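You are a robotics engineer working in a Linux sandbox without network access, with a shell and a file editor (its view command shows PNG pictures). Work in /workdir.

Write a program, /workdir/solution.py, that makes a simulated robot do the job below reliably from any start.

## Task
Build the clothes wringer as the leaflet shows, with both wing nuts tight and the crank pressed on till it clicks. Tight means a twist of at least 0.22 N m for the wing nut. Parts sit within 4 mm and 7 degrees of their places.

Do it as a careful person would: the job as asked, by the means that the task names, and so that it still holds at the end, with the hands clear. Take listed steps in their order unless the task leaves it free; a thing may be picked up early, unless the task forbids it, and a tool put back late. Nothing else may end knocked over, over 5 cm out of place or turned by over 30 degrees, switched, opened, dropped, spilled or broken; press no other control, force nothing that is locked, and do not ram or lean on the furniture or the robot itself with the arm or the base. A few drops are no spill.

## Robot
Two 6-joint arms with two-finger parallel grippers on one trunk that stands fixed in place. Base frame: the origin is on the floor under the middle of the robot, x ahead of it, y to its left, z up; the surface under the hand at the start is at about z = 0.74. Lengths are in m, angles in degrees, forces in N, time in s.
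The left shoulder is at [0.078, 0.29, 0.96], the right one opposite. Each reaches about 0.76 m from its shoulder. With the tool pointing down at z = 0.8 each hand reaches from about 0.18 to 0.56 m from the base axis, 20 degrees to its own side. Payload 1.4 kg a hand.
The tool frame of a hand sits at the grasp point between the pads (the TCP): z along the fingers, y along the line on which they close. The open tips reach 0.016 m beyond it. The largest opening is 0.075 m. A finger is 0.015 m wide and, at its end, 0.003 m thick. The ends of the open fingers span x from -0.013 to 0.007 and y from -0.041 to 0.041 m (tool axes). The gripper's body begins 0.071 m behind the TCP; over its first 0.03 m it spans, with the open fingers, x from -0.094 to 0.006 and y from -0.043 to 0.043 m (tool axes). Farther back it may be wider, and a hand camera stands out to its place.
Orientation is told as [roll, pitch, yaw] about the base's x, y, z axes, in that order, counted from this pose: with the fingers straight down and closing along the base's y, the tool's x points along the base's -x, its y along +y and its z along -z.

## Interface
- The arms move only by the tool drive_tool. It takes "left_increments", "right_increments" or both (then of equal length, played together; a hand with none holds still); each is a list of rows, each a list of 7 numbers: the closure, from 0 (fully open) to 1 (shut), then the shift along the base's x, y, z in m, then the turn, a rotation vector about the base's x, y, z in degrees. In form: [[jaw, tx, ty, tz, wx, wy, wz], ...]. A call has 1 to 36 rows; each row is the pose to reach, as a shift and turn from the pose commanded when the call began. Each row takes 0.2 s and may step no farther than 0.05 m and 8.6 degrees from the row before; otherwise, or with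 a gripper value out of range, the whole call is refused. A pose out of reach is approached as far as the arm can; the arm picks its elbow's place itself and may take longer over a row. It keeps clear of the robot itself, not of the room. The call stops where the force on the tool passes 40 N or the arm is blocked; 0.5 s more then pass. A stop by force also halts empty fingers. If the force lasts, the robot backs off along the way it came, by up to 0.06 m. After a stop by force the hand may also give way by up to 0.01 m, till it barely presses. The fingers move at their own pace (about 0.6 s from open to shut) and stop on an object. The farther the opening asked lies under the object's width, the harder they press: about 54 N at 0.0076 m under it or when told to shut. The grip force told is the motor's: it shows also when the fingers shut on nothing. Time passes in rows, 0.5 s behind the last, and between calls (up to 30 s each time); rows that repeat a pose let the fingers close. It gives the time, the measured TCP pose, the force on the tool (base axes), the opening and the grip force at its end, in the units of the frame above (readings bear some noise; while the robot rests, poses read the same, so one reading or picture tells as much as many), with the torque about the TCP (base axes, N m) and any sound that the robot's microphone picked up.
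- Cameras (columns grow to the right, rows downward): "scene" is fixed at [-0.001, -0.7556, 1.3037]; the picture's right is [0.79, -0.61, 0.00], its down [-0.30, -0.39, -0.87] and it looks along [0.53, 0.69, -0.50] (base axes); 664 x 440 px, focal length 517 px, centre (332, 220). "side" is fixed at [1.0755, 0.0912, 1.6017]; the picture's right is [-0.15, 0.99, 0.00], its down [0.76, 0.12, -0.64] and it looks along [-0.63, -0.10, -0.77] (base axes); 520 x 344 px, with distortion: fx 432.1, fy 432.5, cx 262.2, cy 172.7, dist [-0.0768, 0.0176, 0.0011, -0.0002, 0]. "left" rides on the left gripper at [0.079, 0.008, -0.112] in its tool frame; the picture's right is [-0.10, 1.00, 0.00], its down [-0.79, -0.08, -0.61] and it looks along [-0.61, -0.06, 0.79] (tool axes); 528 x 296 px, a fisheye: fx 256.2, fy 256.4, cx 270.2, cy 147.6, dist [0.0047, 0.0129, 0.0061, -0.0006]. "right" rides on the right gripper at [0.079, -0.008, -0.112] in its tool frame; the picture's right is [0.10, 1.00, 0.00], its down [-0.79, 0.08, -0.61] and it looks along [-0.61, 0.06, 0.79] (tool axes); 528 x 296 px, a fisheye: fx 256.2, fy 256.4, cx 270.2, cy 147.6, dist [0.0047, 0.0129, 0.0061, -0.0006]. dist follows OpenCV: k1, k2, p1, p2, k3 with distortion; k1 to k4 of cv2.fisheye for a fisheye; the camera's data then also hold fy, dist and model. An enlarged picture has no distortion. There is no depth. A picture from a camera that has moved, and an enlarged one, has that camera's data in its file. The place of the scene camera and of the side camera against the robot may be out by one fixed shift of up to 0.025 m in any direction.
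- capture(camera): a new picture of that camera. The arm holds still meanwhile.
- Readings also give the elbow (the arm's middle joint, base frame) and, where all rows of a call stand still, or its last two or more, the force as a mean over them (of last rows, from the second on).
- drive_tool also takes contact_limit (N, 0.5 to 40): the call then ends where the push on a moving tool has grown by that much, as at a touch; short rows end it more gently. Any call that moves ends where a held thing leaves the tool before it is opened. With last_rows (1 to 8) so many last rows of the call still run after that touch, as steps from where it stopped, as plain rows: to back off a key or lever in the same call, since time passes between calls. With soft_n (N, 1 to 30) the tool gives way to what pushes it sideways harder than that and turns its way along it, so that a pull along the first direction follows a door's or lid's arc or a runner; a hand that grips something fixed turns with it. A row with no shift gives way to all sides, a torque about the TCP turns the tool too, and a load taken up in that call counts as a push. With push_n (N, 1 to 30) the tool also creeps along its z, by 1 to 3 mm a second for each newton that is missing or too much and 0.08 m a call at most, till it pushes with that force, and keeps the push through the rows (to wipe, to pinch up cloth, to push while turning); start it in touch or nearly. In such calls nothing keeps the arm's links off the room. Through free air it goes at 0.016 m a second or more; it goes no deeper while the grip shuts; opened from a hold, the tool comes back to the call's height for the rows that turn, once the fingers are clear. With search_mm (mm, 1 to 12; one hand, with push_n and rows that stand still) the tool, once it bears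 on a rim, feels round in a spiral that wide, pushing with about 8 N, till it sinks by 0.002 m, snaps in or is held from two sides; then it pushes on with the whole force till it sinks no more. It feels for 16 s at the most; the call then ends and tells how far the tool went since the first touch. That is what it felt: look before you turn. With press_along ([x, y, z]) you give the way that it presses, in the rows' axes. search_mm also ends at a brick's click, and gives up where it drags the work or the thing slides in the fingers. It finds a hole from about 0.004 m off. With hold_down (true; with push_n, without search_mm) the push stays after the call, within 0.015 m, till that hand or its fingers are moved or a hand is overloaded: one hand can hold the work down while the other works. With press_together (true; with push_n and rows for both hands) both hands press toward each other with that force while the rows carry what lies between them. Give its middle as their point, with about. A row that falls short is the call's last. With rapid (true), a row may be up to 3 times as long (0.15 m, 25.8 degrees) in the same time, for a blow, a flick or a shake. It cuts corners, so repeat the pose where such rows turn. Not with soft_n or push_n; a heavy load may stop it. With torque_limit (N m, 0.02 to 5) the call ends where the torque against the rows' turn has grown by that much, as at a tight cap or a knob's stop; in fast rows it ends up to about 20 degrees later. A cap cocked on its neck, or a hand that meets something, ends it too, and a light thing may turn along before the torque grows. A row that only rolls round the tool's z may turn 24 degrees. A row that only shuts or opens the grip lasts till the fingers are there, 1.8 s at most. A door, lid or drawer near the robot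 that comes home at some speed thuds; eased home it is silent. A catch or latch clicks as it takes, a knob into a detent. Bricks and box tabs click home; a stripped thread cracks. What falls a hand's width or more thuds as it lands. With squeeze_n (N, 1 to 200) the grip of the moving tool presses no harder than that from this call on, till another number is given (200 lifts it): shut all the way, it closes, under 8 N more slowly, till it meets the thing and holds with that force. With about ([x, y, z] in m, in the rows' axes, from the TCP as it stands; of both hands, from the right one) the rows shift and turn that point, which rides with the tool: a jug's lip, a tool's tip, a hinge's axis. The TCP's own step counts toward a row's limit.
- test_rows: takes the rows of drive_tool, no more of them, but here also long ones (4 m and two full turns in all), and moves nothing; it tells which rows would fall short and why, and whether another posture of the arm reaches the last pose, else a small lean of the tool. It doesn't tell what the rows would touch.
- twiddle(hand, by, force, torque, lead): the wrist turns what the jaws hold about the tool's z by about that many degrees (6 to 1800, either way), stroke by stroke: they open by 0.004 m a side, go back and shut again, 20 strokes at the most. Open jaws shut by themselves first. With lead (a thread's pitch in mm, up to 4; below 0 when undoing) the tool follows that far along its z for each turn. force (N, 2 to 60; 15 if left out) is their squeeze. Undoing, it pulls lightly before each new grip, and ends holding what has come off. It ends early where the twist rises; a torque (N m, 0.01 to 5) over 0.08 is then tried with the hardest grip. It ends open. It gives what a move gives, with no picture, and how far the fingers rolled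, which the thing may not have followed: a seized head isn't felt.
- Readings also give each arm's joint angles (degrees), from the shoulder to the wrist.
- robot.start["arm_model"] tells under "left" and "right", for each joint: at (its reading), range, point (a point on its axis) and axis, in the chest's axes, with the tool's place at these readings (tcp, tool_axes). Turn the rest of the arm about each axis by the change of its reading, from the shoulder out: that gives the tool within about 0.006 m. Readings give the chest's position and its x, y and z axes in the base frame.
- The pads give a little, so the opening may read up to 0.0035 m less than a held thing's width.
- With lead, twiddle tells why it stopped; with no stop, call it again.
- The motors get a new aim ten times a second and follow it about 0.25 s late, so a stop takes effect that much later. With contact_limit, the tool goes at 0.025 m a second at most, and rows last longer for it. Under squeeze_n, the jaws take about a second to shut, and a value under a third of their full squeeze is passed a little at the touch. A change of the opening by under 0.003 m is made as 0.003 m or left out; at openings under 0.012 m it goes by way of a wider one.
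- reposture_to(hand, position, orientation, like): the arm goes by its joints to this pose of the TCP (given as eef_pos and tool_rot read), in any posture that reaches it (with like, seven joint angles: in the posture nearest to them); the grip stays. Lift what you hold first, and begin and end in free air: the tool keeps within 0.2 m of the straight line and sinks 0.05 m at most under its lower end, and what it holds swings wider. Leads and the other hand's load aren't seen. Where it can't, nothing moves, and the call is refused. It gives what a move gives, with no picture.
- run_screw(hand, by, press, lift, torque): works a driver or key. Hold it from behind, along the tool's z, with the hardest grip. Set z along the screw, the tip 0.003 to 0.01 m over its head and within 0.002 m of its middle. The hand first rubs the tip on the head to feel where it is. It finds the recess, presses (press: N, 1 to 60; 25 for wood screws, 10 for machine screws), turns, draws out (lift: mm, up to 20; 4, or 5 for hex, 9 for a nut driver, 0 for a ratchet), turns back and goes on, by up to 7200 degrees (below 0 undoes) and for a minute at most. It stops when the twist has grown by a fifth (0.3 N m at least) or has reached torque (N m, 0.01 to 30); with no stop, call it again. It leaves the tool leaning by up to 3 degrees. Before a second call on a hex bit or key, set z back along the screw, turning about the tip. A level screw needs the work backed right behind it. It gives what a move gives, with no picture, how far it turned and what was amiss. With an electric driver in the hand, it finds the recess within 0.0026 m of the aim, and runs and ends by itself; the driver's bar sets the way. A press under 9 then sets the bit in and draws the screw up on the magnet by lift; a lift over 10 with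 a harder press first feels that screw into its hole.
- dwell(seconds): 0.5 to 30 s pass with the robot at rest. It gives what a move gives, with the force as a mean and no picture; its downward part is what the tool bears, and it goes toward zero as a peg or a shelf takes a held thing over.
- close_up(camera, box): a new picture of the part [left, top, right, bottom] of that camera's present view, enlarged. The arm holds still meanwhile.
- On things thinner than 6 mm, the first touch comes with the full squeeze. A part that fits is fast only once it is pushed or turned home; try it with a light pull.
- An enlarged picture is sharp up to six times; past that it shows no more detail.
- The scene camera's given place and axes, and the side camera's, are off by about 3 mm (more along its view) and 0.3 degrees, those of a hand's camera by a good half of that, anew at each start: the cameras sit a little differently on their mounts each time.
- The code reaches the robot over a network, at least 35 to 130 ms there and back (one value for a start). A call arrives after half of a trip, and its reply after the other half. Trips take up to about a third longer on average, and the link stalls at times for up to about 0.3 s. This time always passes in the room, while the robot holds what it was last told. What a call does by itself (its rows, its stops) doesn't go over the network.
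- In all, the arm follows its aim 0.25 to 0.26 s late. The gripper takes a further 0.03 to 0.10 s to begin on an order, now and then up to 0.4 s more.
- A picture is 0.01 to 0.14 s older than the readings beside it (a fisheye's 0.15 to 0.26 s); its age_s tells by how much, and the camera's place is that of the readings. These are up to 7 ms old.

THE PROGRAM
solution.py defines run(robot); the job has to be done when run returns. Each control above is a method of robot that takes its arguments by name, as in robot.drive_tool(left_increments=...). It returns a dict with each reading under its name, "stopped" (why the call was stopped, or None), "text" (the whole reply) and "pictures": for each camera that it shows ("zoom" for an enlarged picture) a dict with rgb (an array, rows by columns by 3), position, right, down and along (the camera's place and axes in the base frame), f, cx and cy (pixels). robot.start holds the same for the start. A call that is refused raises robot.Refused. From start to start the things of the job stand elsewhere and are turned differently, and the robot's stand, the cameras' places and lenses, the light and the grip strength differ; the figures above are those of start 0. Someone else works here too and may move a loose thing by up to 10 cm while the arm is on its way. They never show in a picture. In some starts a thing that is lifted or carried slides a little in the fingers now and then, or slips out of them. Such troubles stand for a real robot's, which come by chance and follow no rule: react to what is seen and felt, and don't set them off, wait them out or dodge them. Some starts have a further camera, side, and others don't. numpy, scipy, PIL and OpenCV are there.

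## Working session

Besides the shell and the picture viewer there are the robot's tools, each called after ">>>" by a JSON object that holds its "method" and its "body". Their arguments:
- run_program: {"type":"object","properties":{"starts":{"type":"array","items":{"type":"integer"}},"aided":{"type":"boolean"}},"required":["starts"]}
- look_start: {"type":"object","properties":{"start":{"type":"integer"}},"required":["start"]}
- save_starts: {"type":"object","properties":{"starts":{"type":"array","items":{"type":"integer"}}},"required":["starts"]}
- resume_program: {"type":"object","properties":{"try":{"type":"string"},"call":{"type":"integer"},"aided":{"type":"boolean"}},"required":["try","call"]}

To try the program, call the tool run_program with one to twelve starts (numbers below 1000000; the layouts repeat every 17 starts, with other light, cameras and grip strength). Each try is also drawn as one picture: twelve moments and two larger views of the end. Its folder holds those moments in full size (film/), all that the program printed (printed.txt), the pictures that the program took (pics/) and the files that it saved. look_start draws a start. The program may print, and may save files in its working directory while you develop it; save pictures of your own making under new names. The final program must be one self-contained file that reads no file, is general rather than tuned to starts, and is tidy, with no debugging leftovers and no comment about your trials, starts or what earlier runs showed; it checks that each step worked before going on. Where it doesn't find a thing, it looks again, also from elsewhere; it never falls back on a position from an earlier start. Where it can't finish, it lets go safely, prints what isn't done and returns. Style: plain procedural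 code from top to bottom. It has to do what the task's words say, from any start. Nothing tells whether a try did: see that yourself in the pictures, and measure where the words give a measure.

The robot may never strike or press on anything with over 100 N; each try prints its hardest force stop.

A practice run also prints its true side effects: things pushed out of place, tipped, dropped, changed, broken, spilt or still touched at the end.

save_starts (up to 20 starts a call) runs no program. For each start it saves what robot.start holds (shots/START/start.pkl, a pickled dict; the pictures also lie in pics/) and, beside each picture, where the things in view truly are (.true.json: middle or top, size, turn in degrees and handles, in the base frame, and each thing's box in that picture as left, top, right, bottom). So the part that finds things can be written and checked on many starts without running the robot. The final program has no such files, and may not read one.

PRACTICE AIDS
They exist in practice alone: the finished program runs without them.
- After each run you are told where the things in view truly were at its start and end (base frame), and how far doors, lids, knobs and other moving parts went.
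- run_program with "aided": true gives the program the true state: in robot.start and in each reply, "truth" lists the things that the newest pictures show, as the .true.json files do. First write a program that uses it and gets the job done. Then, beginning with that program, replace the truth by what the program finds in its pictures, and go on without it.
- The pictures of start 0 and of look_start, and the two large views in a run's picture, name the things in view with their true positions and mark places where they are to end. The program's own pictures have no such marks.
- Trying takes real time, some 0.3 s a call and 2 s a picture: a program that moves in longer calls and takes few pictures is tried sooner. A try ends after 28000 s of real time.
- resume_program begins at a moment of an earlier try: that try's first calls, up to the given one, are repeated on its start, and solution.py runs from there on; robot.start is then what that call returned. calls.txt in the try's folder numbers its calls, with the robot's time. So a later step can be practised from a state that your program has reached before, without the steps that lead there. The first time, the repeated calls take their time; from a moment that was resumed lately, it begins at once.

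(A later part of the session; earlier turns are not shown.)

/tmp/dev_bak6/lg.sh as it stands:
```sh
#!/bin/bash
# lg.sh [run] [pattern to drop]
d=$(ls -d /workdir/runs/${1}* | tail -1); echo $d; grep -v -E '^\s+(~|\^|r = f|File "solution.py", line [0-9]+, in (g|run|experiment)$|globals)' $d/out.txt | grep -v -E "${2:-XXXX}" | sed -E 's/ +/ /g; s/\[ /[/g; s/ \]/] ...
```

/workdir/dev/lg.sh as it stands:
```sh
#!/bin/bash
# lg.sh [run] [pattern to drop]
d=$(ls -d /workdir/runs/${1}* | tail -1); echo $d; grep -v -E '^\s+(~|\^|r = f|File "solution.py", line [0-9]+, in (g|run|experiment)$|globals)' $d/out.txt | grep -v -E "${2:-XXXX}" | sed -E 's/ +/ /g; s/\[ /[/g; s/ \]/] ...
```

```bash
cd /workdir; dev/lg.sh 041_start18 | cut -c1-200 | awk '/^\[16[0-9] /,/^\[196 /' | head -80; ls runs/041_start18 runs/041_start18/ov | head -150 | tr '\n' ' '; cat dev/ov.py
```

```text
[161 311s] took 26.5 [1.1 -0. -1.3] [0. -0.1 0.]
[167 321s] fit r bottom bearing 0.70 n131 x3 e36 [-0.2 -0.8 -1.7] [-2.1 0.2 0.1]
[167 321s] INSERT r bottom bearing [0. -126. 70.] h17 tilt68 yaw1
[170 329s] fit r bottom bearing 0.81 n136 x0 e52 [-0.2 -0.1 -0.4] [0. 1.6 0.2]
[171 329s] fit r frame 0.85 n174 x4 e74 [-1.6 1.8 -1.5] [-0.2 1. 0.2]
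[171 329s] fit r bottom bearing 0.79 n114 x0 e42 [-0.1 -0. -0.] [0.2 -0.2 -0.2]
[171 329s] M r L133 [-2.1 -126.8 199.] [-0.2 1.8 0.2] v [0.8] F [-2. -1. -0.]
[174 337s] fit l frame 0.61 n265 x5 e50 [1. 1.8 2.1] [-0.3 0.7 0.6]
[174 337s] fit l frame 0.62 n265 x3 e51 BOLD [1.2 2.6 2.7] [-0.4 0.6 0.8]
[174 337s] fit l bottom bearing 0.51 n75 x2 e7 [-1.2 0.6 0.3] [-0.3 0.4 0.1]
[174 337s] fit l bottom bearing 0.54 n75 x0 e9 BOLD [-1.5 -0.4 0.1] [-1.4 1.9 1.5]
[174 337s] M l L133 [-2.7 -126.8 199.7] [-0.2 1.7 0.1] v [0.7] F [-3. -0. 1.]
[175 337s] fit l frame 0.65 n287 x33 e54 [0. 2.3 0.5] [0. -0.2 2.7]
[175 337s] fit l frame 0.68 n288 x6 e72 BOLD [0.2 3.1 0.8] [0.2 -0.2 3.5]
[175 337s] fit l bottom bearing 0.49 n174 x3 e11 [-0.8 -1.4 -0.5] [0.2 0.9 -0.1]
[175 337s] fit l bottom bearing 0.60 n109 x3 e19 BOLD [-2.3 -7.6 -3.6] [9.9 1.1 -0.7]
[175 337s] M l L133 [-2.7 -127. 199.4] [-0.1 2. -0.1] v [0.8] F [-3. -0. 1.]
[176 341s] settle r [0.6 1.4 -0.7] [-0.1 0. 0.5]
[177 341s] fit l frame 0.66 n301 x17 e67 [0.6 1.8 0.2] [0.2 -0.1 1.5]
[177 341s] fit l bottom bearing 0.44 n165 x4 e2 [0.4 -1.9 -0.2] [0. 0.5 0.2]
[177 341s] fit l bottom bearing 0.61 n134 x6 e23 BOLD [-1.3 -12.5 -5.] [12. -0.2 3.1]
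[178 341s] fit r frame 0.91 n182 x3 e89 [-1.3 0.1 -0.2] [-0.2 0.1 -0.3]
[178 341s] fit r bottom bearing 0.27 n84 x22 e-20 [-0.8 5.8 0.9] [0.2 0.2 -0.5]
[178 341s] fit r bottom bearing 0.77 n94 x5 e31 BOLD [1.5 11.4 6.3] [-11.5 0. -3.4]
[178 341s] M lr L119 [1.5 -124.8 188.2] [0.5 -0.1 -0.2] v [0.9] F [-1. -0. 1.]
[179 345s] settle r [0.4 0.2 1.1] [-0.3 -0. -0.1]
[180 345s] fit l frame 0.67 n314 x12 e75 [0.4 1.6 0.7] [0.2 -0. 1.1]
[180 345s] fit l bottom bearing 0.46 n168 x3 e5 [-0.3 0.1 0.1] [-0.5 1.1 1.9]
[180 345s] fit l bottom bearing 0.54 n163 x2 e19 BOLD [0.2 3.8 3.7] [10. 0.5 -1.4]
[181 345s] fit r frame 0.90 n182 x6 e86 [-0.4 -0.2 -0.8] [-0. -0.1 0.4]
[181 345s] fit r bottom bearing 0.73 n102 x1 e31 [0.5 0. 0.2] [0.2 -0.8 -0.1]
[181 345s] M lr L119 [0.2 -125.4 190.7] [-0.5 0.7 1.3] v [0.5] F [0. 0. 1.]
[182 348s] settle r [0.1 -0.4 0.2] [0.2 -0.2 0.1]
[183 348s] fit l frame 0.67 n312 x9 e74 [0.4 1.6 0.6] [0.3 -0. 0.9]
[183 348s] fit l bottom bearing 0.45 n165 x1 e5 [-0.2 -1. -0.4] [-0.3 0.3 0.]
[183 348s] fit l bottom bearing 0.54 n186 x2 e21 BOLD [2.1 4.9 3.5] [9.6 -0.7 3.4]
[184 348s] fit r frame 0.87 n92 x2 e41 [-0.5 0. 0.5] [-0.1 0. 0.]
[184 348s] fit r bottom bearing 0.76 n96 x0 e33 [0. -0.1 0.1] [-0. -0.2 -0.1]
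[184 348s] M lr L119 [0.3 -126.5 188.8] [0.1 -0.2 -0.] v [0.4] F [-0. -0. 1.]
[186 352s] fit l frame 0.70 n318 x7 e85 [0.4 1.3 -0.1] [0.4 -0. 0.7]
[186 352s] fit l bottom bearing 0.43 n155 x1 e1 [-0.2 -0.4 0.3] [-0.2 -0. -0.3]
[186 352s] fit l bottom bearing 0.57 n155 x4 e22 BOLD [3.1 -5.2 3.3] [13.2 -1.7 10.3]
[187 352s] fit r frame 0.88 n106 x4 e47 [-0.4 -0.5 -1.] [-0. 0. -0.]
[187 352s] fit r bottom bearing 0.35 n64 x280 e-98 [2.1 4.1 -7.8] [-0.4 -0. -0.]
[187 352s] fit r bottom bearing 0.72 n66 x22 e12 BOLD [11.9 5.4 -22.9] [-13.8 3.5 -3.2]
[187 352s] M lr L105 [4.5 -127.7 177.7] [13.1 -1.9 10.1] v [4.1] F [-0. 0. 1.]
bottom bearing: the right arm fell short of its goal
[189 359s] RECOVER
[194 364s] fit r bottom bearing 0.43 n43 x15 e-4 [1.5 0.8 -1.5] [-3.8 -11.5 2.7]
[194 364s] fit r bottom bearing 0.48 n56 x14 e-1 BOLD [-4.7 0.9 6.9] [20.5 34.1 3.8]
[195 364s] fit r bottom bearing 0.46 n74 x8 e0 [-6.1 1.2 1.9] [15. 35.5 -4.8]
[195 364s] fit r bottom bearing 0.56 n98 x15 e9 BOLD [-7.1 6. 0.6] [13.8 61.5 -5.4]
[195 364s] PUT_AWAY
bottom bearing: the right arm fell short of its goal
[197 375s] RECOVER
[202 380s] fit r bottom bearing 0.21 n172 x110 e-74 [5.3 4.3 -3.] [1.5 10.5 -2.9]
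[202 380s] fit r bottom bearing 0.25 n167 x14 e-33 BOLD [-1.4 13.9 11.9] [-2.1 26.4 -6.4]
[203 380s] fit r bottom bearing 0.19 n92 x53 e-38 [-10. 15.2 12.4] [4.9 -7. -6.5]
[203 380s] fit r bottom bearing 0.20 n172 x17 e-44 BOLD [-10.6 14.5 13.6] [1. -43.1 -7.3]
[203 380s] PUT_AWAY
bottom bearing: the right arm fell short of its goal
[205 390s] RECOVER
[209 394s] SOUND right hand out of reach, approached as far as the arm can: row 1 (row 1: joint 4 at its end (1 is at the shoulder); short by 0.008 m and 1.0 degrees)
[210 394s] fit r bottom bearing 0.26 n95 x27 e-24 [-2.3 1.3 5.1] [2.3 -4.7 -2.2]
[210 394s] fit r bottom bearing 0.32 n186 x17 e-25 BOLD [2.5 -20.6 -11.9] [-1.1 -0.5 -6.6]
[211 394s] fit r bottom bearing 0.35 n172 x42 e-27 [14.7 -10.5 -1.7] [-1.5 0. -2.6]
[211 394s] fit r bottom bearing 0.29 n175 x9 e-26 BOLD [14.2 -12.1 -5.2] [5.1 -13.9 -10.7]
[211 394s] PUT_AWAY
bottom bearing: there is no place to lay the bottom bearing down
[211 394s] RECOVER
[216 405s] fit r bottom bearing 0.33 n118 x39 e-24 [-3. 2.4 3.9] [2. -5.5 -2.2]
[216 405s] fit r bottom bearing 0.33 n96 x4 e-10 BOLD [-6.1 1.4 7.1] [3.1 -8.5 -1.8]
[217 405s] fit r bottom bearing 0.35 n175 x42 e-27 [13. -11. -2.6] [-2. -0.3 -1.8]
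[217 405s] fit r bottom bearing 0.34 n76 x4 e-7 BOLD [-4.6 -0.5 8.7] [9.2 -12. -11.3]
[217 405s] PUT_AWAY
bottom bearing: there is no place to lay the bottom bearing down
[217 405s] RECOVER
[222 416s] fit r bottom bearing 0.27 n91 x35 e-25 [-2.8 2.2 5.] [1.8 -4.1 -1.7]
[222 416s] fit r bottom bearing 0.49 n87 x6 e4 BOLD [-2.1 1.8 12.2] [2.5 -10.1 -3.8]
[223 416s] fit r bottom bearing 0.34 n181 x42 e-28 [12.7 -11.1 -2.4] [-2.1 -0.3 -1.6]
runs/041_start18: calls.txt film film.png out.txt ov pics printed.txt sag.txt solution.py st  runs/041_start18/ov: 0005.jpg 0007.jpg 0009.jpg 0012.jpg 0014.jpg 0016.jpg 0019.jpg 0021.jpg 0023.jpg 0025.jpg 0028.jpg 0030.jpg 0032.jpg 0034.jpg 0037.jpg 0039.jpg 0042.jpg 0044.jpg 0046.jpg 0050.jpg 0052.jpg 0053.jpg 0055.jpg 0056.jpg 0058.jpg 0059.jpg 0061.jpg 0062.jpg 0064.jpg 0065.jpg 0068.jpg 0069.jpg 0074.jpg 0076.jpg 0081.jpg 0085.jpg 0087.jpg 0089.jpg 0093.jpg 0095.jpg 0099.jpg 0101.jpg 0103.jpg 0110.jpg 0113.jpg 0114.jpg 0117.jpg 0118.jpg 0120.jpg 0121.jpg 0123.jpg 0124.jpg 0126.jpg 0127.jpg 0129.jpg 0130.jpg 0134.jpg 0135.jpg 0140.jpg 0142.jpg 0144.jpg 0148.jpg 0151.jpg 0155.jpg 0157.jpg 0159.jpg 0167.jpg 0170.jpg 0171.jpg 0174.jpg 0175.jpg 0177.jpg 0178.jpg 0180.jpg 0181.jpg 0183.jpg 0184.jpg 0186.jpg 0187.jpg 0194.jpg 0195.jpg 0202.jpg 0203.jpg 0210.jpg 0211.jpg 0216.jpg 0217.jpg 0222.jpg 0223.jpg 0228.jpg 0229.jpg 0234.jpg 0235.jpg # ov.py RUN ncols scale n n1-n2 ... (prefix r: raw picture; f: film) -> v/s.png
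import sys;sys.path.insert(0,'/workdir/dev')
from tools import *
d=rundir(sys.argv[1] if sys.argv[1]!='last' else '');nc=int(sys.argv[2]);sc=float(sys.argv[3]);ims=[];G=None
have=sorted(int(os.path.basename(f)[:4]) for f in glob.glob(d+'/ov/*.jpg'))
for a in sys.argv[4:]:
    if a[0]=='f': ims.append(cv2.imread(sorted(glob.glob(d+'/film/*'))[int(a[1:])]));continue
    raw=a[0]=='r';a=a.lstrip('r');lo,hi=(map(int,a.split('-')) if '-' in a else (int(a),int(a)))
    for n in have:
        if lo<=n<=hi:
            if raw:
                G=G or everything();im=G['undump'](d+'/st/%04d.pkl'%n)['views'][0].rgb[:,:,::-1].copy();cv2.putText(im,str(n),(3,14),0,.5,(0,0,255),1)
            else: im=cv2.imread(d+'/ov/%04d.jpg'%n)
            ims.append(im)
tile([cv2.resize(i,None,fx=sc,fy=sc,interpolation=cv2.INTER_AREA if sc<1 else cv2.INTER_CUBIC) for i in ims],nc)
```

```bash
cd /workdir; python3 dev/ov.py 041_start18 4 0.7 170-195; ls runs/041_start18/film
```

```text
00_0s.png
01_19s.png
02_44s.png
03_97s.png
04_119s.png
05_149s.png
06_185s.png
07_233s.png
08_276s.png
09_329s.png
10_413s.png
11_481s.png
```

View /workdir/v/s.png

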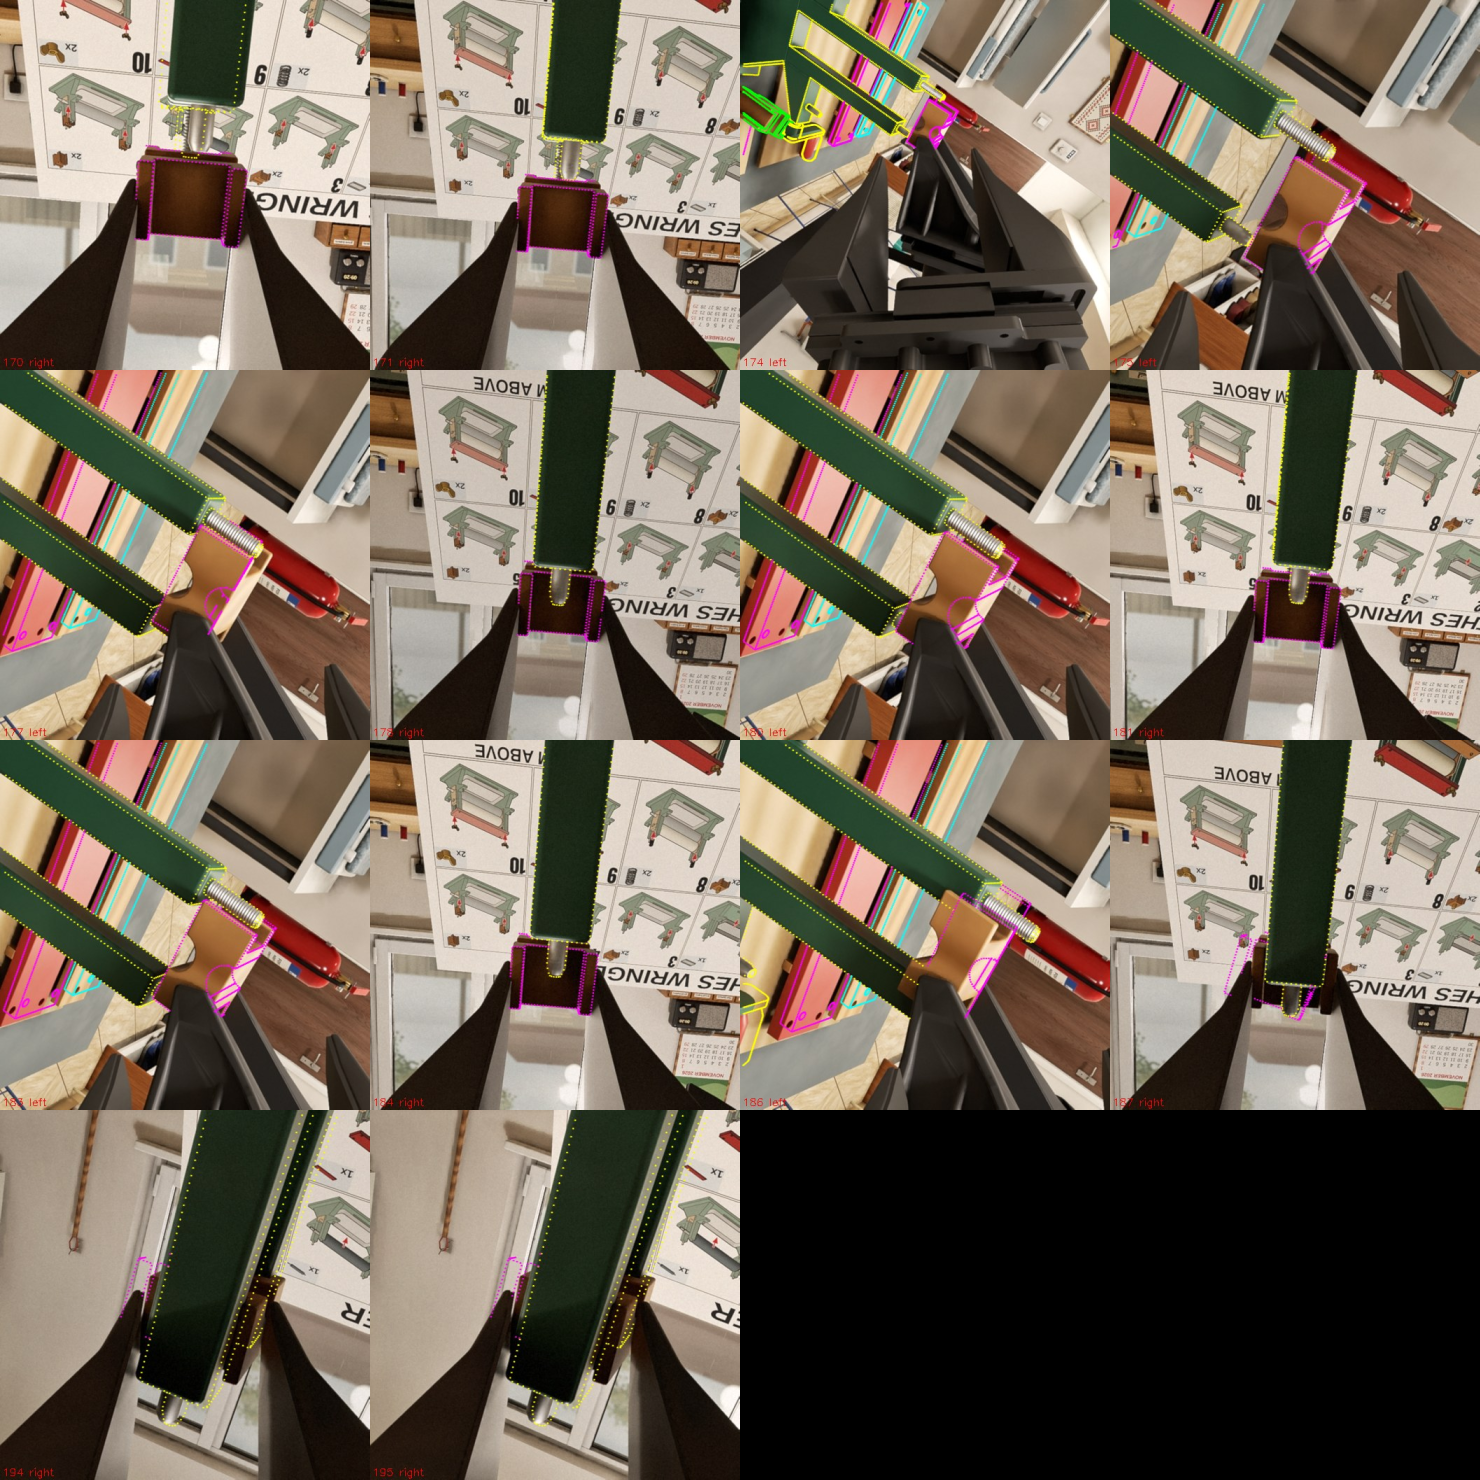

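```bash
cd /workdir; dev/lg.sh 041_start18 | cut -c1-200 | awk '/^\[71 /,/^\[93 /' | head -40;  python3 dev/ov.py 041_start18 4 0.7 r74 74 r76 76 r81 81 r85 85 r126 126 r134 134
```

```text
[71 150s] TAKE l bottom bearing [-164. 93.8 17.8] w27 tilt50 yaw13 [-11. 0. 18.]
[74 154s] fit l bottom bearing 0.69 n234 x0 e64 [0.5 -1.5 -1.4] [0.2 -1.2 0.1]
[76 156s] fit l bottom bearing 0.70 n208 x1 e58 [-0.7 -0.3 1.2] [-0.2 -0.6 0.3]
[77 159s] REPLAN
[78 168s] TAKE r bottom bearing [-113.7 -34.1 18.1] w27 tilt50 yaw42 [-11. 0. 18.]
[81 173s] fit r bottom bearing 0.72 n208 x0 e62 [-0.6 -1.4 -0.1] [0.5 -0.8 0.6]
[82 176s] REPLAN
[82 176s] TAKE r bottom bearing [-113.9 -34.8 18.] w27 tilt11 yaw43 [-11. 0. 3.]
[85 187s] fit r bottom bearing 0.66 n218 x0 e52 [0.7 -0.1 0.2] [0.2 0. -0.2]
[87 189s] fit r bottom bearing 0.69 n195 x3 e51 [-1.3 0.2 0.2] [-0.4 -0.2 -0.3]
[89 192s] fit r bottom bearing 0.68 n218 x2 e56 [0.6 0. -0.9] [0.2 -0.2 0.5]
[91 195s] took 26.3 [-1.7 -0. 1.1] [0. -0.4 0.]
[93 197s] fit r bottom bearing 0.65 n195 x1 e44 [-0.3 -0.5 0.8] [-1.6 2.2 0.7]
```

View /workdir/v/s.png

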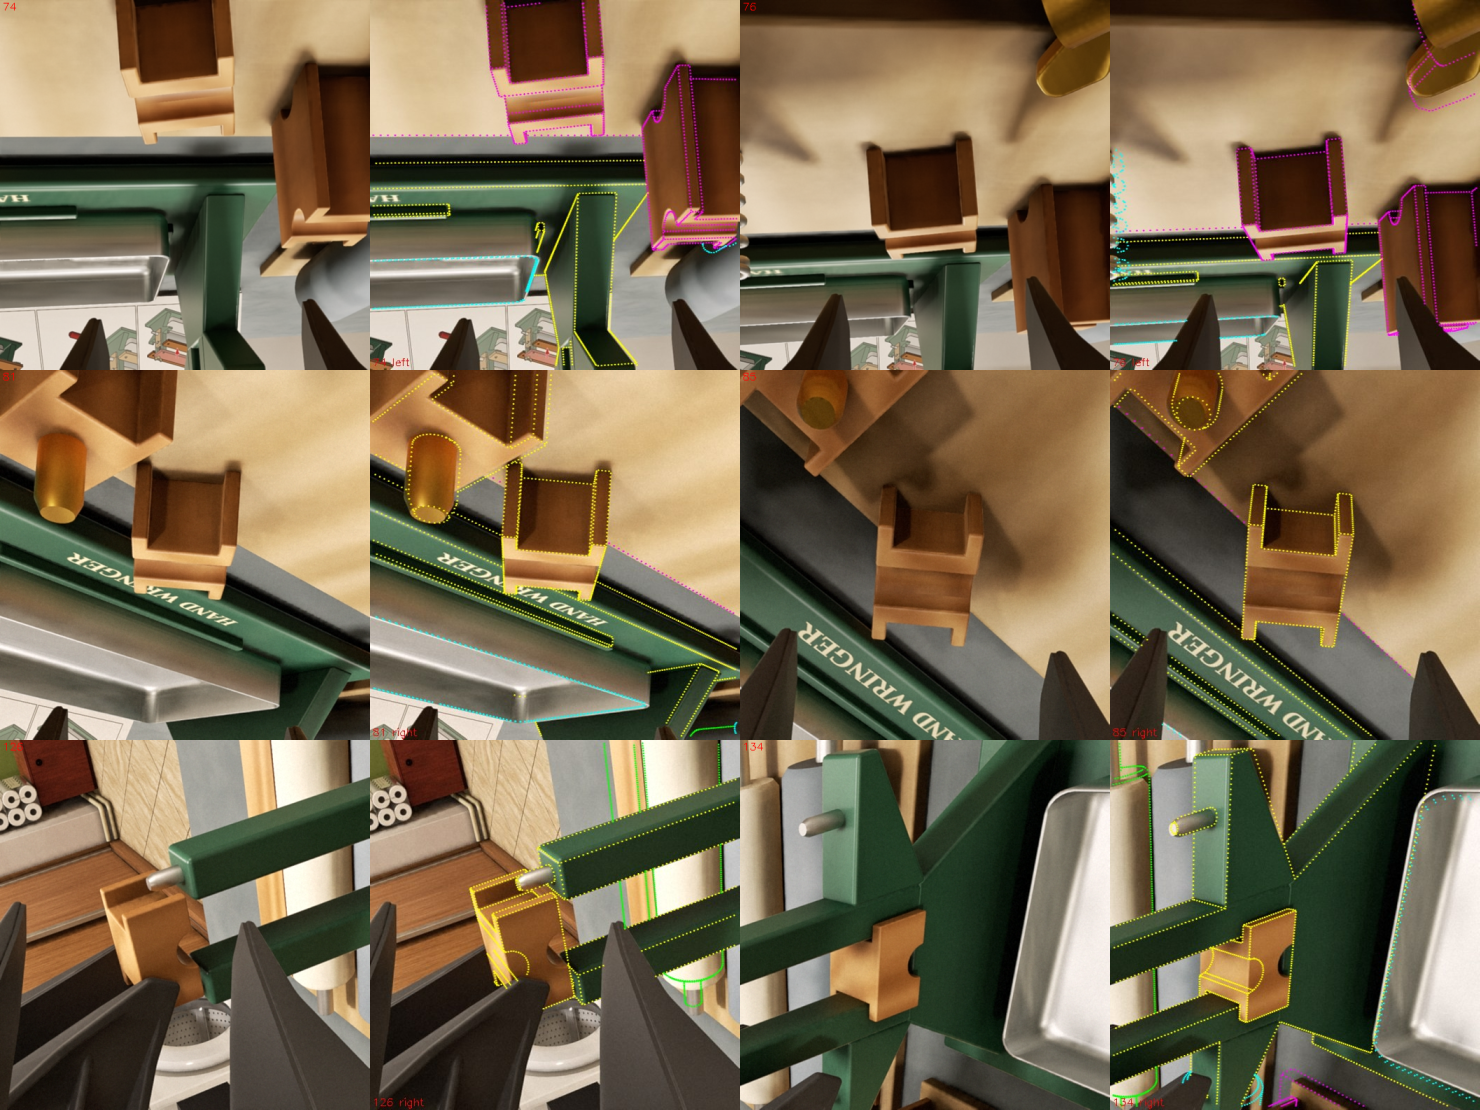

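```bash
cd /workdir; dev/lg.sh 041_start23 " fit | settle | M " | cut -c1-200 | head -90
```

```text
/workdir/runs/041_start23
[35 56s] SEARCH
[71 209s] survey lacks []
[71 209s] == CK survey wall 397 cpu 128
[71 209s] TAKE r drip pan [-3.5 -240.5 18.2] w1 tilt40 yaw1 [-49.6 -60. 16.]
[80 227s] took 2.6 [0. -1. 0.8] [-0.1 0. 0.]
[82 229s] INSERT r drip pan [0. 0. 12.5] h1 tilt40 yaw79
[102 260s] sits True [[0.1, 0.6, -0.4], [0.7, 0.6, -0.4]]
[102 260s] ended at [0.4 0.7 12.3] [0.25 0.03 -179.83]
[102 260s] == CK drip pan wall 467 cpu 139
[104 274s] TAKE l bottom bearing [-148. 19.7 16.9] w27 tilt50 yaw19 [-11. 0. 18.]
[108 280s] REPLAN
[109 290s] TAKE r bottom bearing [-194.8 -62.2 17.9] w27 tilt1 yaw164 [11. 0. 14.]
[117 302s] took 26.3 [-0.6 0. -0.3] [0. 0.3 0.]
[119 303s] SETDOWN [-198. -43.6 7.3] tilt0 yaw3
[127 327s] TAKE l bottom bearing [-198. -43.6 17.3] w27 tilt50 yaw-60 [11. 0. 18.]
[131 337s] REPLAN
[132 351s] TAKE r bottom bearing [-147.4 16.3 18.2] w27 tilt21 yaw20 [-11. 0. 3.]
[141 363s] took 26.3 [0.2 -0. -0.4] [0. 0.1 0.]
[143 365s] PASS [300. 92.9 897.] [-100.84 -100.84 -41.77] tilt65 yaw90
[145 371s] TAKE l bottom bearing [-202.6 184.8 148.9] w27 tilt65 yaw-91 [11. 0. 18.]
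[155 384s] took 26.3 [-1.7 -0. 0.6] [0. -0.1 0.]
[161 393s] INSERT l bottom bearing [0. 126. 70.] h17 tilt68 yaw1
[183 426s] sits True [[0.2, -0.1, 0.1]]
[183 426s] ended at [0.2 125.9 70.1] [2.74 0.43 -179.5]
[183 426s] == CK bottom bearing wall 686 cpu 182
[185 437s] TAKE l bottom bearing [-198.2 -44.1 16.7] w27 tilt15 yaw-54 [11. 0. 8.]
[193 450s] took 26.6 [1.4 0. 0.2] [0. 0.5 0.]
[195 452s] PASS [300. -92.9 897.] [100.84 100.84 -41.77] tilt64 yaw-90
[197 456s] TAKE r bottom bearing [-208.2 -16.3 151.4] w27 tilt75 yaw90 [-11. 0. 18.]
[207 468s] took 26.3 [0.2 0. -0.2] [0. 0.1 0.]
[213 478s] INSERT r bottom bearing [0. -126. 70.] h17 tilt55 yaw1
[241 518s] sits True [[-0.4, 0.0, -0.6]]
[241 518s] ended at [-0.4 -126. 69.4] [-0.62 -0.21 -0.69]
[241 518s] == CK bottom bearing wall 821 cpu 200
[243 527s] TAKE r grey roller [-91. -84.3 22.6] w44 tilt10 yaw90 [0. -20. 4.]
grey roller: the grey roller was missed by the fingers, which shut to 0 mm
[254 546s] RECOVER
[261 556s] SEARCH
[267 569s] TAKE r grey roller [-90.5 -49. 35.3] w44 tilt18 yaw36 [-1. -20. -3.9]
[273 584s] REPLAN
[273 584s] TAKE r grey roller [-87.1 -52.7 61.6] w44 tilt31 yaw19 [-2. -20. -3.5]
[282 599s] REPLAN
[282 599s] TAKE r grey roller [-89.3 -44.9 32.3] w44 tilt46 yaw13 [2.8 -20. 2.8]
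grey roller: the right arm fell short of its goal
[290 616s] RECOVER
[300 638s] TAKE l grey roller [-85.4 -52. 19.4] w44 tilt18 yaw-36 [1. -20. 3.9]
grey roller: the grey roller was missed by the fingers, which shut to 2 mm
[311 652s] RECOVER
[319 663s] SEARCH
[329 687s] TAKE r grey roller [-74.8 -50.4 27.2] w44 tilt32 yaw-16 [2. 0. 3.5]
grey roller: the grey roller was missed by the fingers, which shut to 2 mm
[340 706s] RECOVER
[348 716s] SEARCH
[354 728s] TAKE r grey roller [-72.6 -76.3 26.3] w44 tilt46 yaw-10 [-2.8 -20. 2.8]
grey roller: the grey roller was missed by the fingers, which shut to 0 mm
[364 757s] RECOVER
[371 767s] SEARCH
[378 785s] TAKE l grey roller [-77.8 42.3 24.6] w44 tilt31 yaw-15 [2. -20. 3.5]
[385 796s] REPLAN
grey roller: no grip on the grey roller is in reach
[385 796s] RECOVER
grey roller: no grip on the grey roller is in reach
[392 805s] RECOVER
grey roller: no grip on the grey roller is in reach
Giving up: the grey roller could not be fitted
Not done: grey roller, tall bearing, tall bearing, cream roller, pinned bearing, pinned bearing, spring, spring, bridge, wing nut, wing nut, feed board, feed board, crank
[403 820s] END wall 1145 cpu 257
```

```bash
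cd /workdir; dev/lg.sh 041_start17 " fit | settle | M " | cut -c1-200 | head -150
```

```text
/workdir/runs/041_start17
[35 56s] SEARCH
[35 56s] survey lacks []
[35 56s] == CK survey wall 218 cpu 64
[35 56s] TAKE r drip pan [4. -236.3 12.1] w1 tilt40 yaw-1 [-49.6 -60. 16.]
[44 97s] took 2.7 [0. 0. 0.1] [-0. 0. 0.]
[46 99s] INSERT r drip pan [0. 0. 12.5] h1 tilt46 yaw69
[62 125s] sits True [[-0.8, 0.1, 0.3], [-0.8, 0.1, 0.6]]
[62 125s] ended at [-0.8 0.1 12.9] [-0.09 -0.12 -179.99]
[62 125s] == CK drip pan wall 304 cpu 73
[64 136s] TAKE l bottom bearing [-127.3 -0.3 17.4] w27 tilt30 yaw-87 [11. 0. 18.]
[72 147s] took 26.0 [0.4 -0. -0.2] [0. 0.5 0.]
[74 148s] INSERT l bottom bearing [0. 126. 70.] h57 tilt31 yaw0
[91 177s] sits True [[0.4, 0.3, -1.0]]
[91 177s] ended at [0.4 126.3 69.] [-0.21 0.41 179.73]
[91 177s] == CK bottom bearing wall 382 cpu 84
[92 184s] TAKE r bottom bearing [-222.7 30. 18.4] w27 tilt40 yaw13 [11. 0. 18.]
[101 197s] took 26.2 [-0.5 0. -1.6] [0. 0.1 0.]
[103 199s] INSERT r bottom bearing [0. -126. 70.] h57 tilt39 yaw-1
[120 223s] sits True [[0.4, 0.5, -0.1]]
[120 223s] ended at [0.4 -125.5 69.9] [0.09 0.28 0.28]
[120 223s] == CK bottom bearing wall 451 cpu 94
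[121 232s] TAKE l grey roller [-60.5 218.3 28.2] w44 tilt0 yaw-6 [0. -20. -4.]
[129 242s] took 43.5 [-0. 0.9 -0.5] [0.1 0. 0.]
[130 244s] STOPPED stopped in row 7 (left hand): the held thing left the tool; the commanded pose is now the measured one
grey roller: the left arm was stopped: stopped in row 7 (left hand): the held thing left the tool; the commanded pose is now the measured one
[130 244s] RECOVER
grey roller: the grey roller has slipped out of the fingers
[131 246s] RECOVER
[138 255s] SEARCH
[142 263s] TAKE l grey roller [-63.2 218.2 29.6] w44 tilt30 yaw-89 [-2. -20. 3.5]
[151 280s] took 43.3 [0.4 -0.1 -0.6] [0. -0. 0.]
[152 282s] STOPPED stopped in row 7 (left hand): the held thing left the tool; the commanded pose is now the measured one
grey roller: the left arm was stopped: stopped in row 7 (left hand): the held thing left the tool; the commanded pose is now the measured one
[152 282s] RECOVER
grey roller: the grey roller has slipped out of the fingers
[153 284s] RECOVER
[160 293s] SEARCH
[165 303s] TAKE l grey roller [-58.4 217.1 30.3] w44 tilt0 yaw14 [0. -20. -4.]
[173 318s] took 43.5 [-0. -0.5 -0.] [-0.1 0. 0.]
[175 320s] INSERT l grey roller [0. 0. 89.2] h1 tilt75 yaw0
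[196 355s] sits True [[0.0, -0.3, 1.0], [1.2, -0.3, -3.1]]
[196 355s] ended at [0.6 -0.3 88.1] [0.97 -74.82 -0.39]
[196 355s] == CK grey roller wall 610 cpu 120
[197 364s] TAKE l tall bearing [-133.3 149.2 29.5] w27 tilt49 yaw-1 [-11. 0. 37.]
[205 376s] took 26.4 [-0.7 0. -0.5] [0. 0.2 0.]
[207 378s] INSERT l tall bearing [0. 126. 90.] h1 tilt52 yaw1
[224 403s] sits True [[0.8, -0.3, -0.2]]
[224 403s] ended at [0.8 125.7 89.8] [0.01 -0.52 -1.92]
[224 403s] == CK tall bearing wall 678 cpu 131
[225 409s] TAKE r tall bearing [-157.1 -149.8 30.4] w27 tilt50 yaw35 [-4. 0. 37.]
[233 419s] took 26.2 [0.1 0. 0.1] [0. -0.2 0.]
[235 421s] INSERT r tall bearing [0. -126. 90.] h1 tilt53 yaw1
[259 455s] sits True [[0.4, 0.4, -0.5]]
[259 455s] ended at [0.4 -125.6 89.5] [-0.28 0.32 -0.05]
[259 455s] == CK tall bearing wall 762 cpu 139
[260 462s] TAKE l cream roller [-64.2 299.3 31.1] w44 tilt11 yaw0 [0. 0. 4.]
[269 477s] took 42.9 [0. -0. -0.2] [0.2 0. 0.]
[271 480s] INSERT l cream roller [0. 0. 134.2] h1 tilt46 yaw-14
[293 513s] sits True [[-1.3, -1.7, 0.7], [0.2, -1.6, -0.7]]
[293 513s] ended at [-0.5 -1.7 134.2] [0.42 -43.59 0.2]
[293 513s] == CK cream roller wall 843 cpu 150
[294 519s] TAKE l pinned bearing [-133.7 88.6 23.6] w27 tilt50 yaw0 [11. 0. 16.]
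[302 530s] took 26.2 [-0.5 0. 0.9] [0. -0.1 0.]
[304 532s] INSERT l pinned bearing [0. 126. 135.] h12 tilt56 yaw0
[324 558s] sits True [[-0.6, 0.1, 1.1]]
[324 558s] ended at [-0.6 126.1 136.1] [0.59 -0.05 0.01]
[324 558s] == CK pinned bearing wall 912 cpu 159
[325 564s] TAKE r pinned bearing [-134. -89. 22.9] w27 tilt50 yaw1 [11. 0. 16.]
[333 573s] took 26.2 [-1. 0. 0.8] [0. 0. 0.]
[335 575s] INSERT r pinned bearing [0. -126. 135.] h18 tilt52 yaw0
[355 600s] sits True [[-1.0, 0.5, -0.1]]
[355 600s] ended at [-1. -125.5 134.9] [-0.19 0.21 0.58]
[355 600s] == CK pinned bearing wall 974 cpu 166
[356 615s] TAKE l spring [-200.2 74.5 24.9] w17 tilt29 yaw17 [-0. 0.1 31.7]
spring: the spring is not where it was
[360 622s] RECOVER
[368 632s] SEARCH
[372 638s] TAKE l spring [-236.1 -50.2 16.8] w17 tilt30 yaw-61 [-0. 0.1 31.7]
[380 665s] took 15.6 [-0.1 0.1 0.6] [0. 0. 0.]
[382 667s] INSERT l spring [0. 126. 153.] h2 tilt31 yaw2
[399 692s] sits True [[-0.4, 0.1, 0.5]]
[399 692s] ended at [-0.4 126.1 153.5] [-0.38 1.23 59.97]
[399 692s] == CK spring wall 1106 cpu 206
[400 701s] TAKE r spring [-166.8 12.4 22.4] w17 tilt31 yaw52 [-0.1 -0.1 31.7]
[408 714s] took 15.8 [-0.4 -0.4 0.1] [-0.3 0.3 -0.]
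[410 716s] INSERT r spring [0. -126. 153.] h2 tilt30 yaw-0
[434 750s] sits True [[-1.3, 0.5, 0.1]]
[434 750s] ended at [-1.3 -125.5 153.1] [0.4 2.11 -44.96]
[434 750s] == CK spring wall 1195 cpu 225
[436 761s] TAKE r bridge [-20. -361.9 23.2] w56 tilt40 yaw-1 [0. 30. 9.]
[444 772s] took 55.5 [0. -0.5 0.5] [0.2 0. 0.]
[446 774s] PASS [376.3 102.1 885.6] [57.99 -15.54 140.] tilt57 yaw101
[448 781s] TAKE l bridge [-175.5 89.9 153.8] w12 tilt48 yaw-2 [15. -40. 6.]
[456 791s] took 11.6 [-0.3 -0.4 0.] [0. 0. -0.5]
[461 800s] INSERT l bridge [0. 0. 185.] h1 tilt88 yaw19
[498 839s] sits True [[0.1, 1.1, 1.1], [0.4, 1.2, -0.2]]
[498 839s] ended at [0.2 1.1 185.5] [0.91 0.64 -179.92]
[498 839s] == CK bridge wall 1337 cpu 246
[499 846s] TAKE l wing nut [-203.6 -111.2 17.4] w36 tilt50 yaw-1 [0. 1.8 17.8]
[508 861s] took 34.8 [0. -0.7 0.3] [0.2 0. 0.]
[510 863s] INSERT l wing nut [-20.7 126. 198.] h4 tilt50 yaw20
[534 894s] caught True [-1.3 -1.1 -1.] [0.04 -0.03 0.]
[538 897s] sits True [[0.0, -0.2, 6.1]]
[538 897s] ended at [-20.7 125.8 204.1] [0.68 0.05 30.54]
[544 912s] STROKE [-20.6 126. 202.8] 29 [1. 0.7 2.1] [-0. -0. 0.] 32
[547 919s] swing -70 -70.0 14.3 [-4.5 -2.9 -0.3] [-0.08 -0.05 0.04]
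[550 924s] STROKE [-20.6 126. 202.3] -71 [1. 1.1 0.2] [0. -0.3 0.] 20
[552 930s] swing -70 -69.3 34.8 [-1.8 -1. -0.6] [-0.09 0.22 0.06]
[555 935s] STROKE [-20.6 126. 202.] -162 [0.3 0.7 0.4] [-0.1 -0.3 0.1] 22
[557 941s] swing -70 -69.5 14.3 [-3.3 -0.5 -1.1] [-0.08 0.04 0.06]
[560 945s] STROKE [-20.7 126. 201.8] 107 [0.7 1.6 -0.6] [-0.1 -0.1 0.] 19
[562 952s] swing -70 -69.4 34.8 [-4.2 -0.4 0.9] [-0.12 0.12 0.12]
[565 956s] STROKE [-20.6 125.9 201.5] 18 [0.7 1.9 -0.4] [0.1 -0.3 -0.] 22
[567 963s] swing -70 -69.5 14.3 [1.8 -0.1 0.3] [-0.07 0.04 0.08]
[570 967s] STROKE [-20.6 126.1 201.3] -72 [0.5 1.4 -0.4] [-0. -0.4 0.] 19
[572 974s] swing -70 -69.2 35.0 [-2. -2.2 -0.5] [-0.14 0.27 0.11]
[575 978s] STROKE [-20.6 126. 201.] -161 [0.4 1.3 0.2] [-0.1 -0.3 0.1] 22
[577 984s] swing -70 -69.4 14.3 [-4.9 -0.6 0.6] [0.03 0.16 0.06]
[580 989s] STROKE [-20.6 126. 200.8] 109 [0.7 1.6 -0.2] [-0. -0.2 0.] 20
[582 996s] swing -70 -69.6 35.0 [-2.4 -0.2 -1.1] [-0.09 0.14 0.05]
[585 1001s] STROKE [-20.5 126. 200.5] 18 [0.6 2. -0.1] [0.3 -0.2 -0.1] 22
[587 1007s] swing -70 -69.5 14.3 [-2.8 -1.1 -1.1] [0.01 0.11 0.09]
[590 1012s] STROKE [-20.6 126. 200.2] -72 [0.5 1.5 -0.6] [-0.2 -0.3 0.1] 20
[592 1018s] swing -70 -69.5 35.0 [-2.6 -0.7 -0.3] [-0.11 0.27 -0.03]
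[595 1023s] STROKE [-20.5 126. 200.] -163 [0.7 2. -0.4] [-0.2 -0.2 0.1] 21
[597 1029s] swing -70 -69.6 14.3 [-3. -1.8 -1.] [-0.09 0.14 0.1]
[600 1034s] STROKE [-20.5 125.9 199.8] 109 [0.7 1.6 -0.3] [0.1 -0.5 0.] 19
[602 1040s] swing -70 -69.5 35.0 [-1.5 -0.7 -0.2] [-0.16 0.25 0.04]
[605 1044s] STROKE [-20.6 125.9 199.9] 19 [1.1 1.4 -1.] [0. -0.3 0.] 23
[607 1051s] swing -70 -69.3 14.3 [-2.3 -1. -0.6] [-0.09 0.1 0.05]
[610 1055s] STROKE [-20.5 126. 199.4] -75 [0.9 0.8 0.3] [0.1 -0.3 0.] 19
[612 1062s] swing -70 -69.4 35.0 [-1.9 -0.7 0.] [-0.03 0.14 0.02]
[615 1067s] STROKE [-20.5 126. 199.1] -164 [0.6 1.2 0.3] [-0.1 -0.2 0.] 19
[617 1072s] swing -70 -69.5 14.3 [-3.9 -0.9 -0.3] [-0.07 0. 0.07]
[620 1077s] STROKE [-20.5 126. 198.8] 108 [0.8 1.5 -0.1] [0. -0.3 0.] 20
[622 1084s] swing -70 -69.5 34.8 [-3. -1.5 -0.1] [-0.04 0.26 0.12]
[625 1088s] STROKE [-20.4 126. 198.6] 18 [0.7 1.9 -0.1] [-0.1 -0.4 0.1] 22
[627 1094s] swing -70 -69.7 14.3 [0.8 0.1 0.9] [-0.07 0.12 0.03]
[630 1098s] STROKE [-20.4 126.1 198.3] -73 [0.6 1.7 0.5] [-0.1 -0.3 0.1] 19
[632 1104s] swing -70 -69.6 35.0 [-1.8 -0.7 -0.6] [-0.1 0.16 0.07]
[635 1109s] STROKE [-20.4 126.1 198.1] -163 [0.9 1.6 0.2] [0. -0.5 0.] 21
[637 1115s] swing -70 -69.4 14.3 [-3.9 -0.9 -0.4] [-0.05 0. 0.08]
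[640 1120s] STROKE [-20.4 126. 197.8] 108 [0.8 1.9 0.1] [0. -0.2 0.] 20
[642 1125s] swing -70 -69.7 34.8 [-2.8 -0.2 0.5] [-0.15 0.16 0.07]
[645 1130s] STROKE [-20.4 126. 197.5] 17 [0.6 1.5 0.4] [0.1 -0.3 0.] 21
[647 1136s] swing -70 -69.8 14.3 [-3.5 -0.1 -0.2] [-0.09 0.06 0.04]
[650 1141s] STROKE [-20.3 125.9 197.2] -72 [0.7 1.5 -0.3] [0.1 -0.4 0.] 18
[652 1148s] swing -70 -69.4 35.0 [-3.2 -1. -1.4] [-0.15 0.19 0.09]
[655 1152s] STROKE [-20.4 125.9 197.3] -162 [0.8 1.4 -0.3] [0.1 -0.1 -0.] 23
```

```bash
cd /workdir; dev/lg.sh 041_start17 " fit | settle | M " | cut -c1-200 | tail -32; dev/lg.sh 041_start19 " fit | settle | M |STROKE|swing|ended|sits True|took" | cut -c1-200 | head -120
```

```text
[657 1158s] swing -70 -69.5 14.3 [-2.8 -1.4 -0.7] [-0.08 0.07 0.1]
[660 1163s] STROKE [-20.4 126. 196.9] 107 [0.6 1.6 -0.6] [0.1 -0.2 -0.] 19
[662 1166s] STOPPED stopped in row 3 (left hand): the torque grew by the amount asked; the commanded pose is now the measured one
[662 1166s] swing -70 12.8 34.8 [0.8 1. -0.9] [0.18 0. -0.1]
[663 1167s] swing 6 7.1 34.8 [3.9 -3.1 -0.4] [-0.05 0.01 0.25]
[664 1168s] swing 0 1.5 35.0 [2.9 -2.2 -0.9] [-0.03 0.05 0.31]
[665 1169s] swing -5 -4.2 34.8 [3.8 -4.1 -0.9] [-0.04 0.06 0.33]
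[666 1170s] swing -11 -9.4 35.0 [2.3 -2.8 -0.6] [0. 0.11 0.39]
[670 1175s] == CK wing nut wall 1891 cpu 287
wing nut: no grip on the wing nut is in reach
[670 1175s] RECOVER
wing nut: no grip on the wing nut is in reach
[678 1186s] RECOVER
wing nut: no grip on the wing nut is in reach
[686 1195s] RECOVER
[692 1202s] SOUND right hand out of reach, approached as far as the arm can: row 3 (row 3: joint 4 at its end (1 is at the shoulder); short by 0.009 m and 0.0 degrees)
wing nut: the right arm was stopped: a pose was out of reach
[692 1202s] RECOVER
[698 1208s] SOUND right hand out of reach, approached as far as the arm can: row 1 (row 1: joint 4 at its end (1 is at the shoulder); short by 0.007 m and 1.0 degrees)
wing nut: the right arm was stopped: a pose was out of reach
[698 1208s] RECOVER
[704 1215s] SOUND right hand out of reach, approached as far as the arm can: row 1 (row 1: joint 4 at its end (1 is at the shoulder); short by 0.007 m and 1.0 degrees)
wing nut: the right arm was stopped: a pose was out of reach
[704 1215s] RECOVER
[707 1217s] SOUND left hand out of reach, approached as far as the arm can: row 1 (row 1: joint 4 at its end (1 is at the shoulder); short by 0.006 m and 1.0 degrees)
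wing nut: the left arm was stopped: a pose was out of reach
[707 1217s] RECOVER
[710 1220s] SOUND left hand out of reach, approached as far as the arm can: row 1 (row 1: joint 4 at its end (1 is at the shoulder); short by 0.005 m and 1.0 degrees)
wing nut: the left arm was stopped: a pose was out of reach
Giving up: the wing nut could not be fitted
Not done: wing nut, feed board, feed board, crank
[714 1227s] END wall 1925 cpu 291
/workdir/runs/041_start19
[35 54s] SEARCH
[48 121s] survey lacks []
[48 121s] == CK survey wall 271 cpu 77
[49 132s] TAKE r drip pan [-0.9 -241.1 15.7] w1 tilt30 yaw-2 [49.6 60. 16.]
[60 146s] PUT_AWAY
[63 154s] TAKE r drip pan [0.4 -242. 22.] w1 tilt30 yaw-2 [49.6 40. 16.]
[73 168s] INSERT r drip pan [0. 0. 12.5] h1 tilt31 yaw72
[95 201s] == CK drip pan wall 389 cpu 96
[97 210s] TAKE l bottom bearing [-120.7 -16.6 16.2] w27 tilt40 yaw32 [-11. 0. 18.]
[108 224s] INSERT l bottom bearing [0. 126. 70.] h47 tilt40 yaw-1
[128 252s] == CK bottom bearing wall 458 cpu 108
[129 259s] TAKE r bottom bearing [-240.3 21. 14.3] w27 tilt43 yaw87 [-11. 0. 18.]
[138 274s] REPLAN
[140 285s] TAKE l bottom bearing [-238.8 20.5 13.5] w27 tilt30 yaw-25 [11. 0. 3.]
[149 298s] REPLAN
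[150 304s] TAKE r bottom bearing [-237.1 19.6 14.8] w27 tilt43 yaw86 [-11. 0. 18.]
[155 314s] REPLAN
[155 314s] TAKE r bottom bearing [-237.9 20.2 14.] w27 tilt24 yaw45 [-11. 0. 3.]
[166 331s] PASS [300. 92.9 896.7] [-100.84 -100.84 -41.77] tilt56 yaw90
[168 335s] TAKE l bottom bearing [-299.6 45.5 148.9] w27 tilt75 yaw-90 [11. 0. 18.]
[183 357s] INSERT l bottom bearing [0. -126. 70.] h17 tilt64 yaw-1
[214 406s] == CK bottom bearing wall 657 cpu 144
[216 416s] TAKE l grey roller [-101.6 156.1 29.] w44 tilt42 yaw-17 [1. 20. 3.9]
grey roller: the grey roller is not where it was
[222 427s] RECOVER
[230 437s] SEARCH
[296 668s] TAKE l grey roller [-45.5 298.7 28.] w44 tilt25 yaw34 [-1. -20. 3.9]
[307 682s] INSERT l grey roller [0. 0. 89.2] h1 tilt62 yaw-25
[328 717s] sits False [[-0.3, 1.7, -0.8], [-2.2, 1.8, 5.7]]
[334 729s] sits False [[-2.0, 1.7, 1.5], [-0.7, 1.8, 4.9]]
[337 735s] sits False [[0.1, 1.2, -1.9], [-1.5, 1.3, 4.9]]
grey roller: the grey roller sits amiss
[337 735s] RECOVER
[346 755s] TAKE r grey roller [-1.6 -11.4 93.2] w44 tilt75 yaw-2 [2. -20. -3.5]
[357 772s] INSERT r grey roller [0. 0. 89.2] h1 tilt75 yaw-2
grey roller: the right arm fell short of its goal
[377 804s] RECOVER
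[391 824s] sits False [[-1.2, 0.2, 1.3], [-3.9, 0.3, 4.6]]
[395 828s] sits False [[-6.8, 2.0, 9.1], [-5.8, 2.0, 6.6]]
grey roller: the grey roller sits amiss
[395 828s] RECOVER
[403 844s] TAKE l grey roller [-3.4 -12. 93.5] w44 tilt75 yaw-3 [2. -20. -3.5]
[414 861s] INSERT l grey roller [0. 0. 89.2] h1 tilt45 yaw-2
[439 901s] == CK grey roller wall 1262 cpu 318
[440 908s] TAKE l tall bearing [-133.6 -144.7 28.7] w27 tilt60 yaw-1 [-11. 0. 37.]
[451 922s] INSERT l tall bearing [0. 126. 90.] h1 tilt60 yaw-1
tall bearing: the left arm fell short of its goal
[502 990s] RECOVER
[509 1000s] INSERT l tall bearing [0. 126. 90.] h1 tilt78 yaw-0
[529 1033s] == CK tall bearing wall 1459 cpu 339
[530 1040s] TAKE r tall bearing [-115.5 116. 29.1] w27 tilt60 yaw94 [-4. 0. 42.]
[540 1054s] INSERT r tall bearing [0. -126. 90.] h1 tilt62 yaw-1
[558 1080s] sits False [[-0.1, 0.5, 8.6]]
[562 1092s] sits False [[-0.1, 0.2, 9.2]]
[565 1095s] sits False [[1.3, 0.9, 6.7]]
tall bearing: the tall bearing sits amiss
[565 1095s] RECOVER
[574 1118s] TAKE l tall bearing [0.4 -125.4 121.8] w27 tilt79 yaw-2 [-4. 0. 37.]
[582 1131s] REPLAN
[582 1131s] TAKE l tall bearing [6.7 -135. 124.9] w27 tilt86 yaw-25 [-11. 0. 37.]
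tall bearing: the tall bearing was missed by the fingers, which shut to 34 mm
[593 1146s] RECOVER
[601 1157s] SEARCH
[611 1186s] TAKE r tall bearing [-53.4 4.5 43.4] w27 tilt72 yaw0 [11. 0. 42.]
tall bearing: the tall bearing is not where it was
[615 1199s] RECOVER
[623 1210s] SEARCH
[639 1256s] TAKE r tall bearing [-53. 14.3 42.4] w27 tilt63 yaw2 [11. 0. 42.]
tall bearing: the tall bearing is not where it was
[643 1268s] RECOVER
[651 1278s] SEARCH
[667 1323s] TAKE l tall bearing [-344.7 6.1 19.1] w38 tilt50 yaw-96 [0. 11.6 31.]
tall bearing: the tall bearing is not where it was
[671 1337s] RECOVER
[679 1348s] SEARCH
[684 1366s] TAKE r tall bearing [-360.6 118.5 35.8] w27 tilt18 yaw172 [-4. 0. 8.]
tall bearing: the right arm fell short of its goal
[691 1380s] RECOVER
tall bearing: the right arm fell short of its goal
[698 1389s] RECOVER
[709 1410s] TAKE l tall bearing [-360.6 118.6 35.8] w27 tilt3 yaw49 [4. 0. 22.]
tall bearing: the tall bearing is not where it was
Giving up: the tall bearing could not be fitted
Not done: tall bearing, cream roller, pinned bearing, pinned bearing, spring, spring, bridge, wing nut, wing nut, feed board, feed board, crank
[716 1422s] END wall 1808 cpu 432
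```

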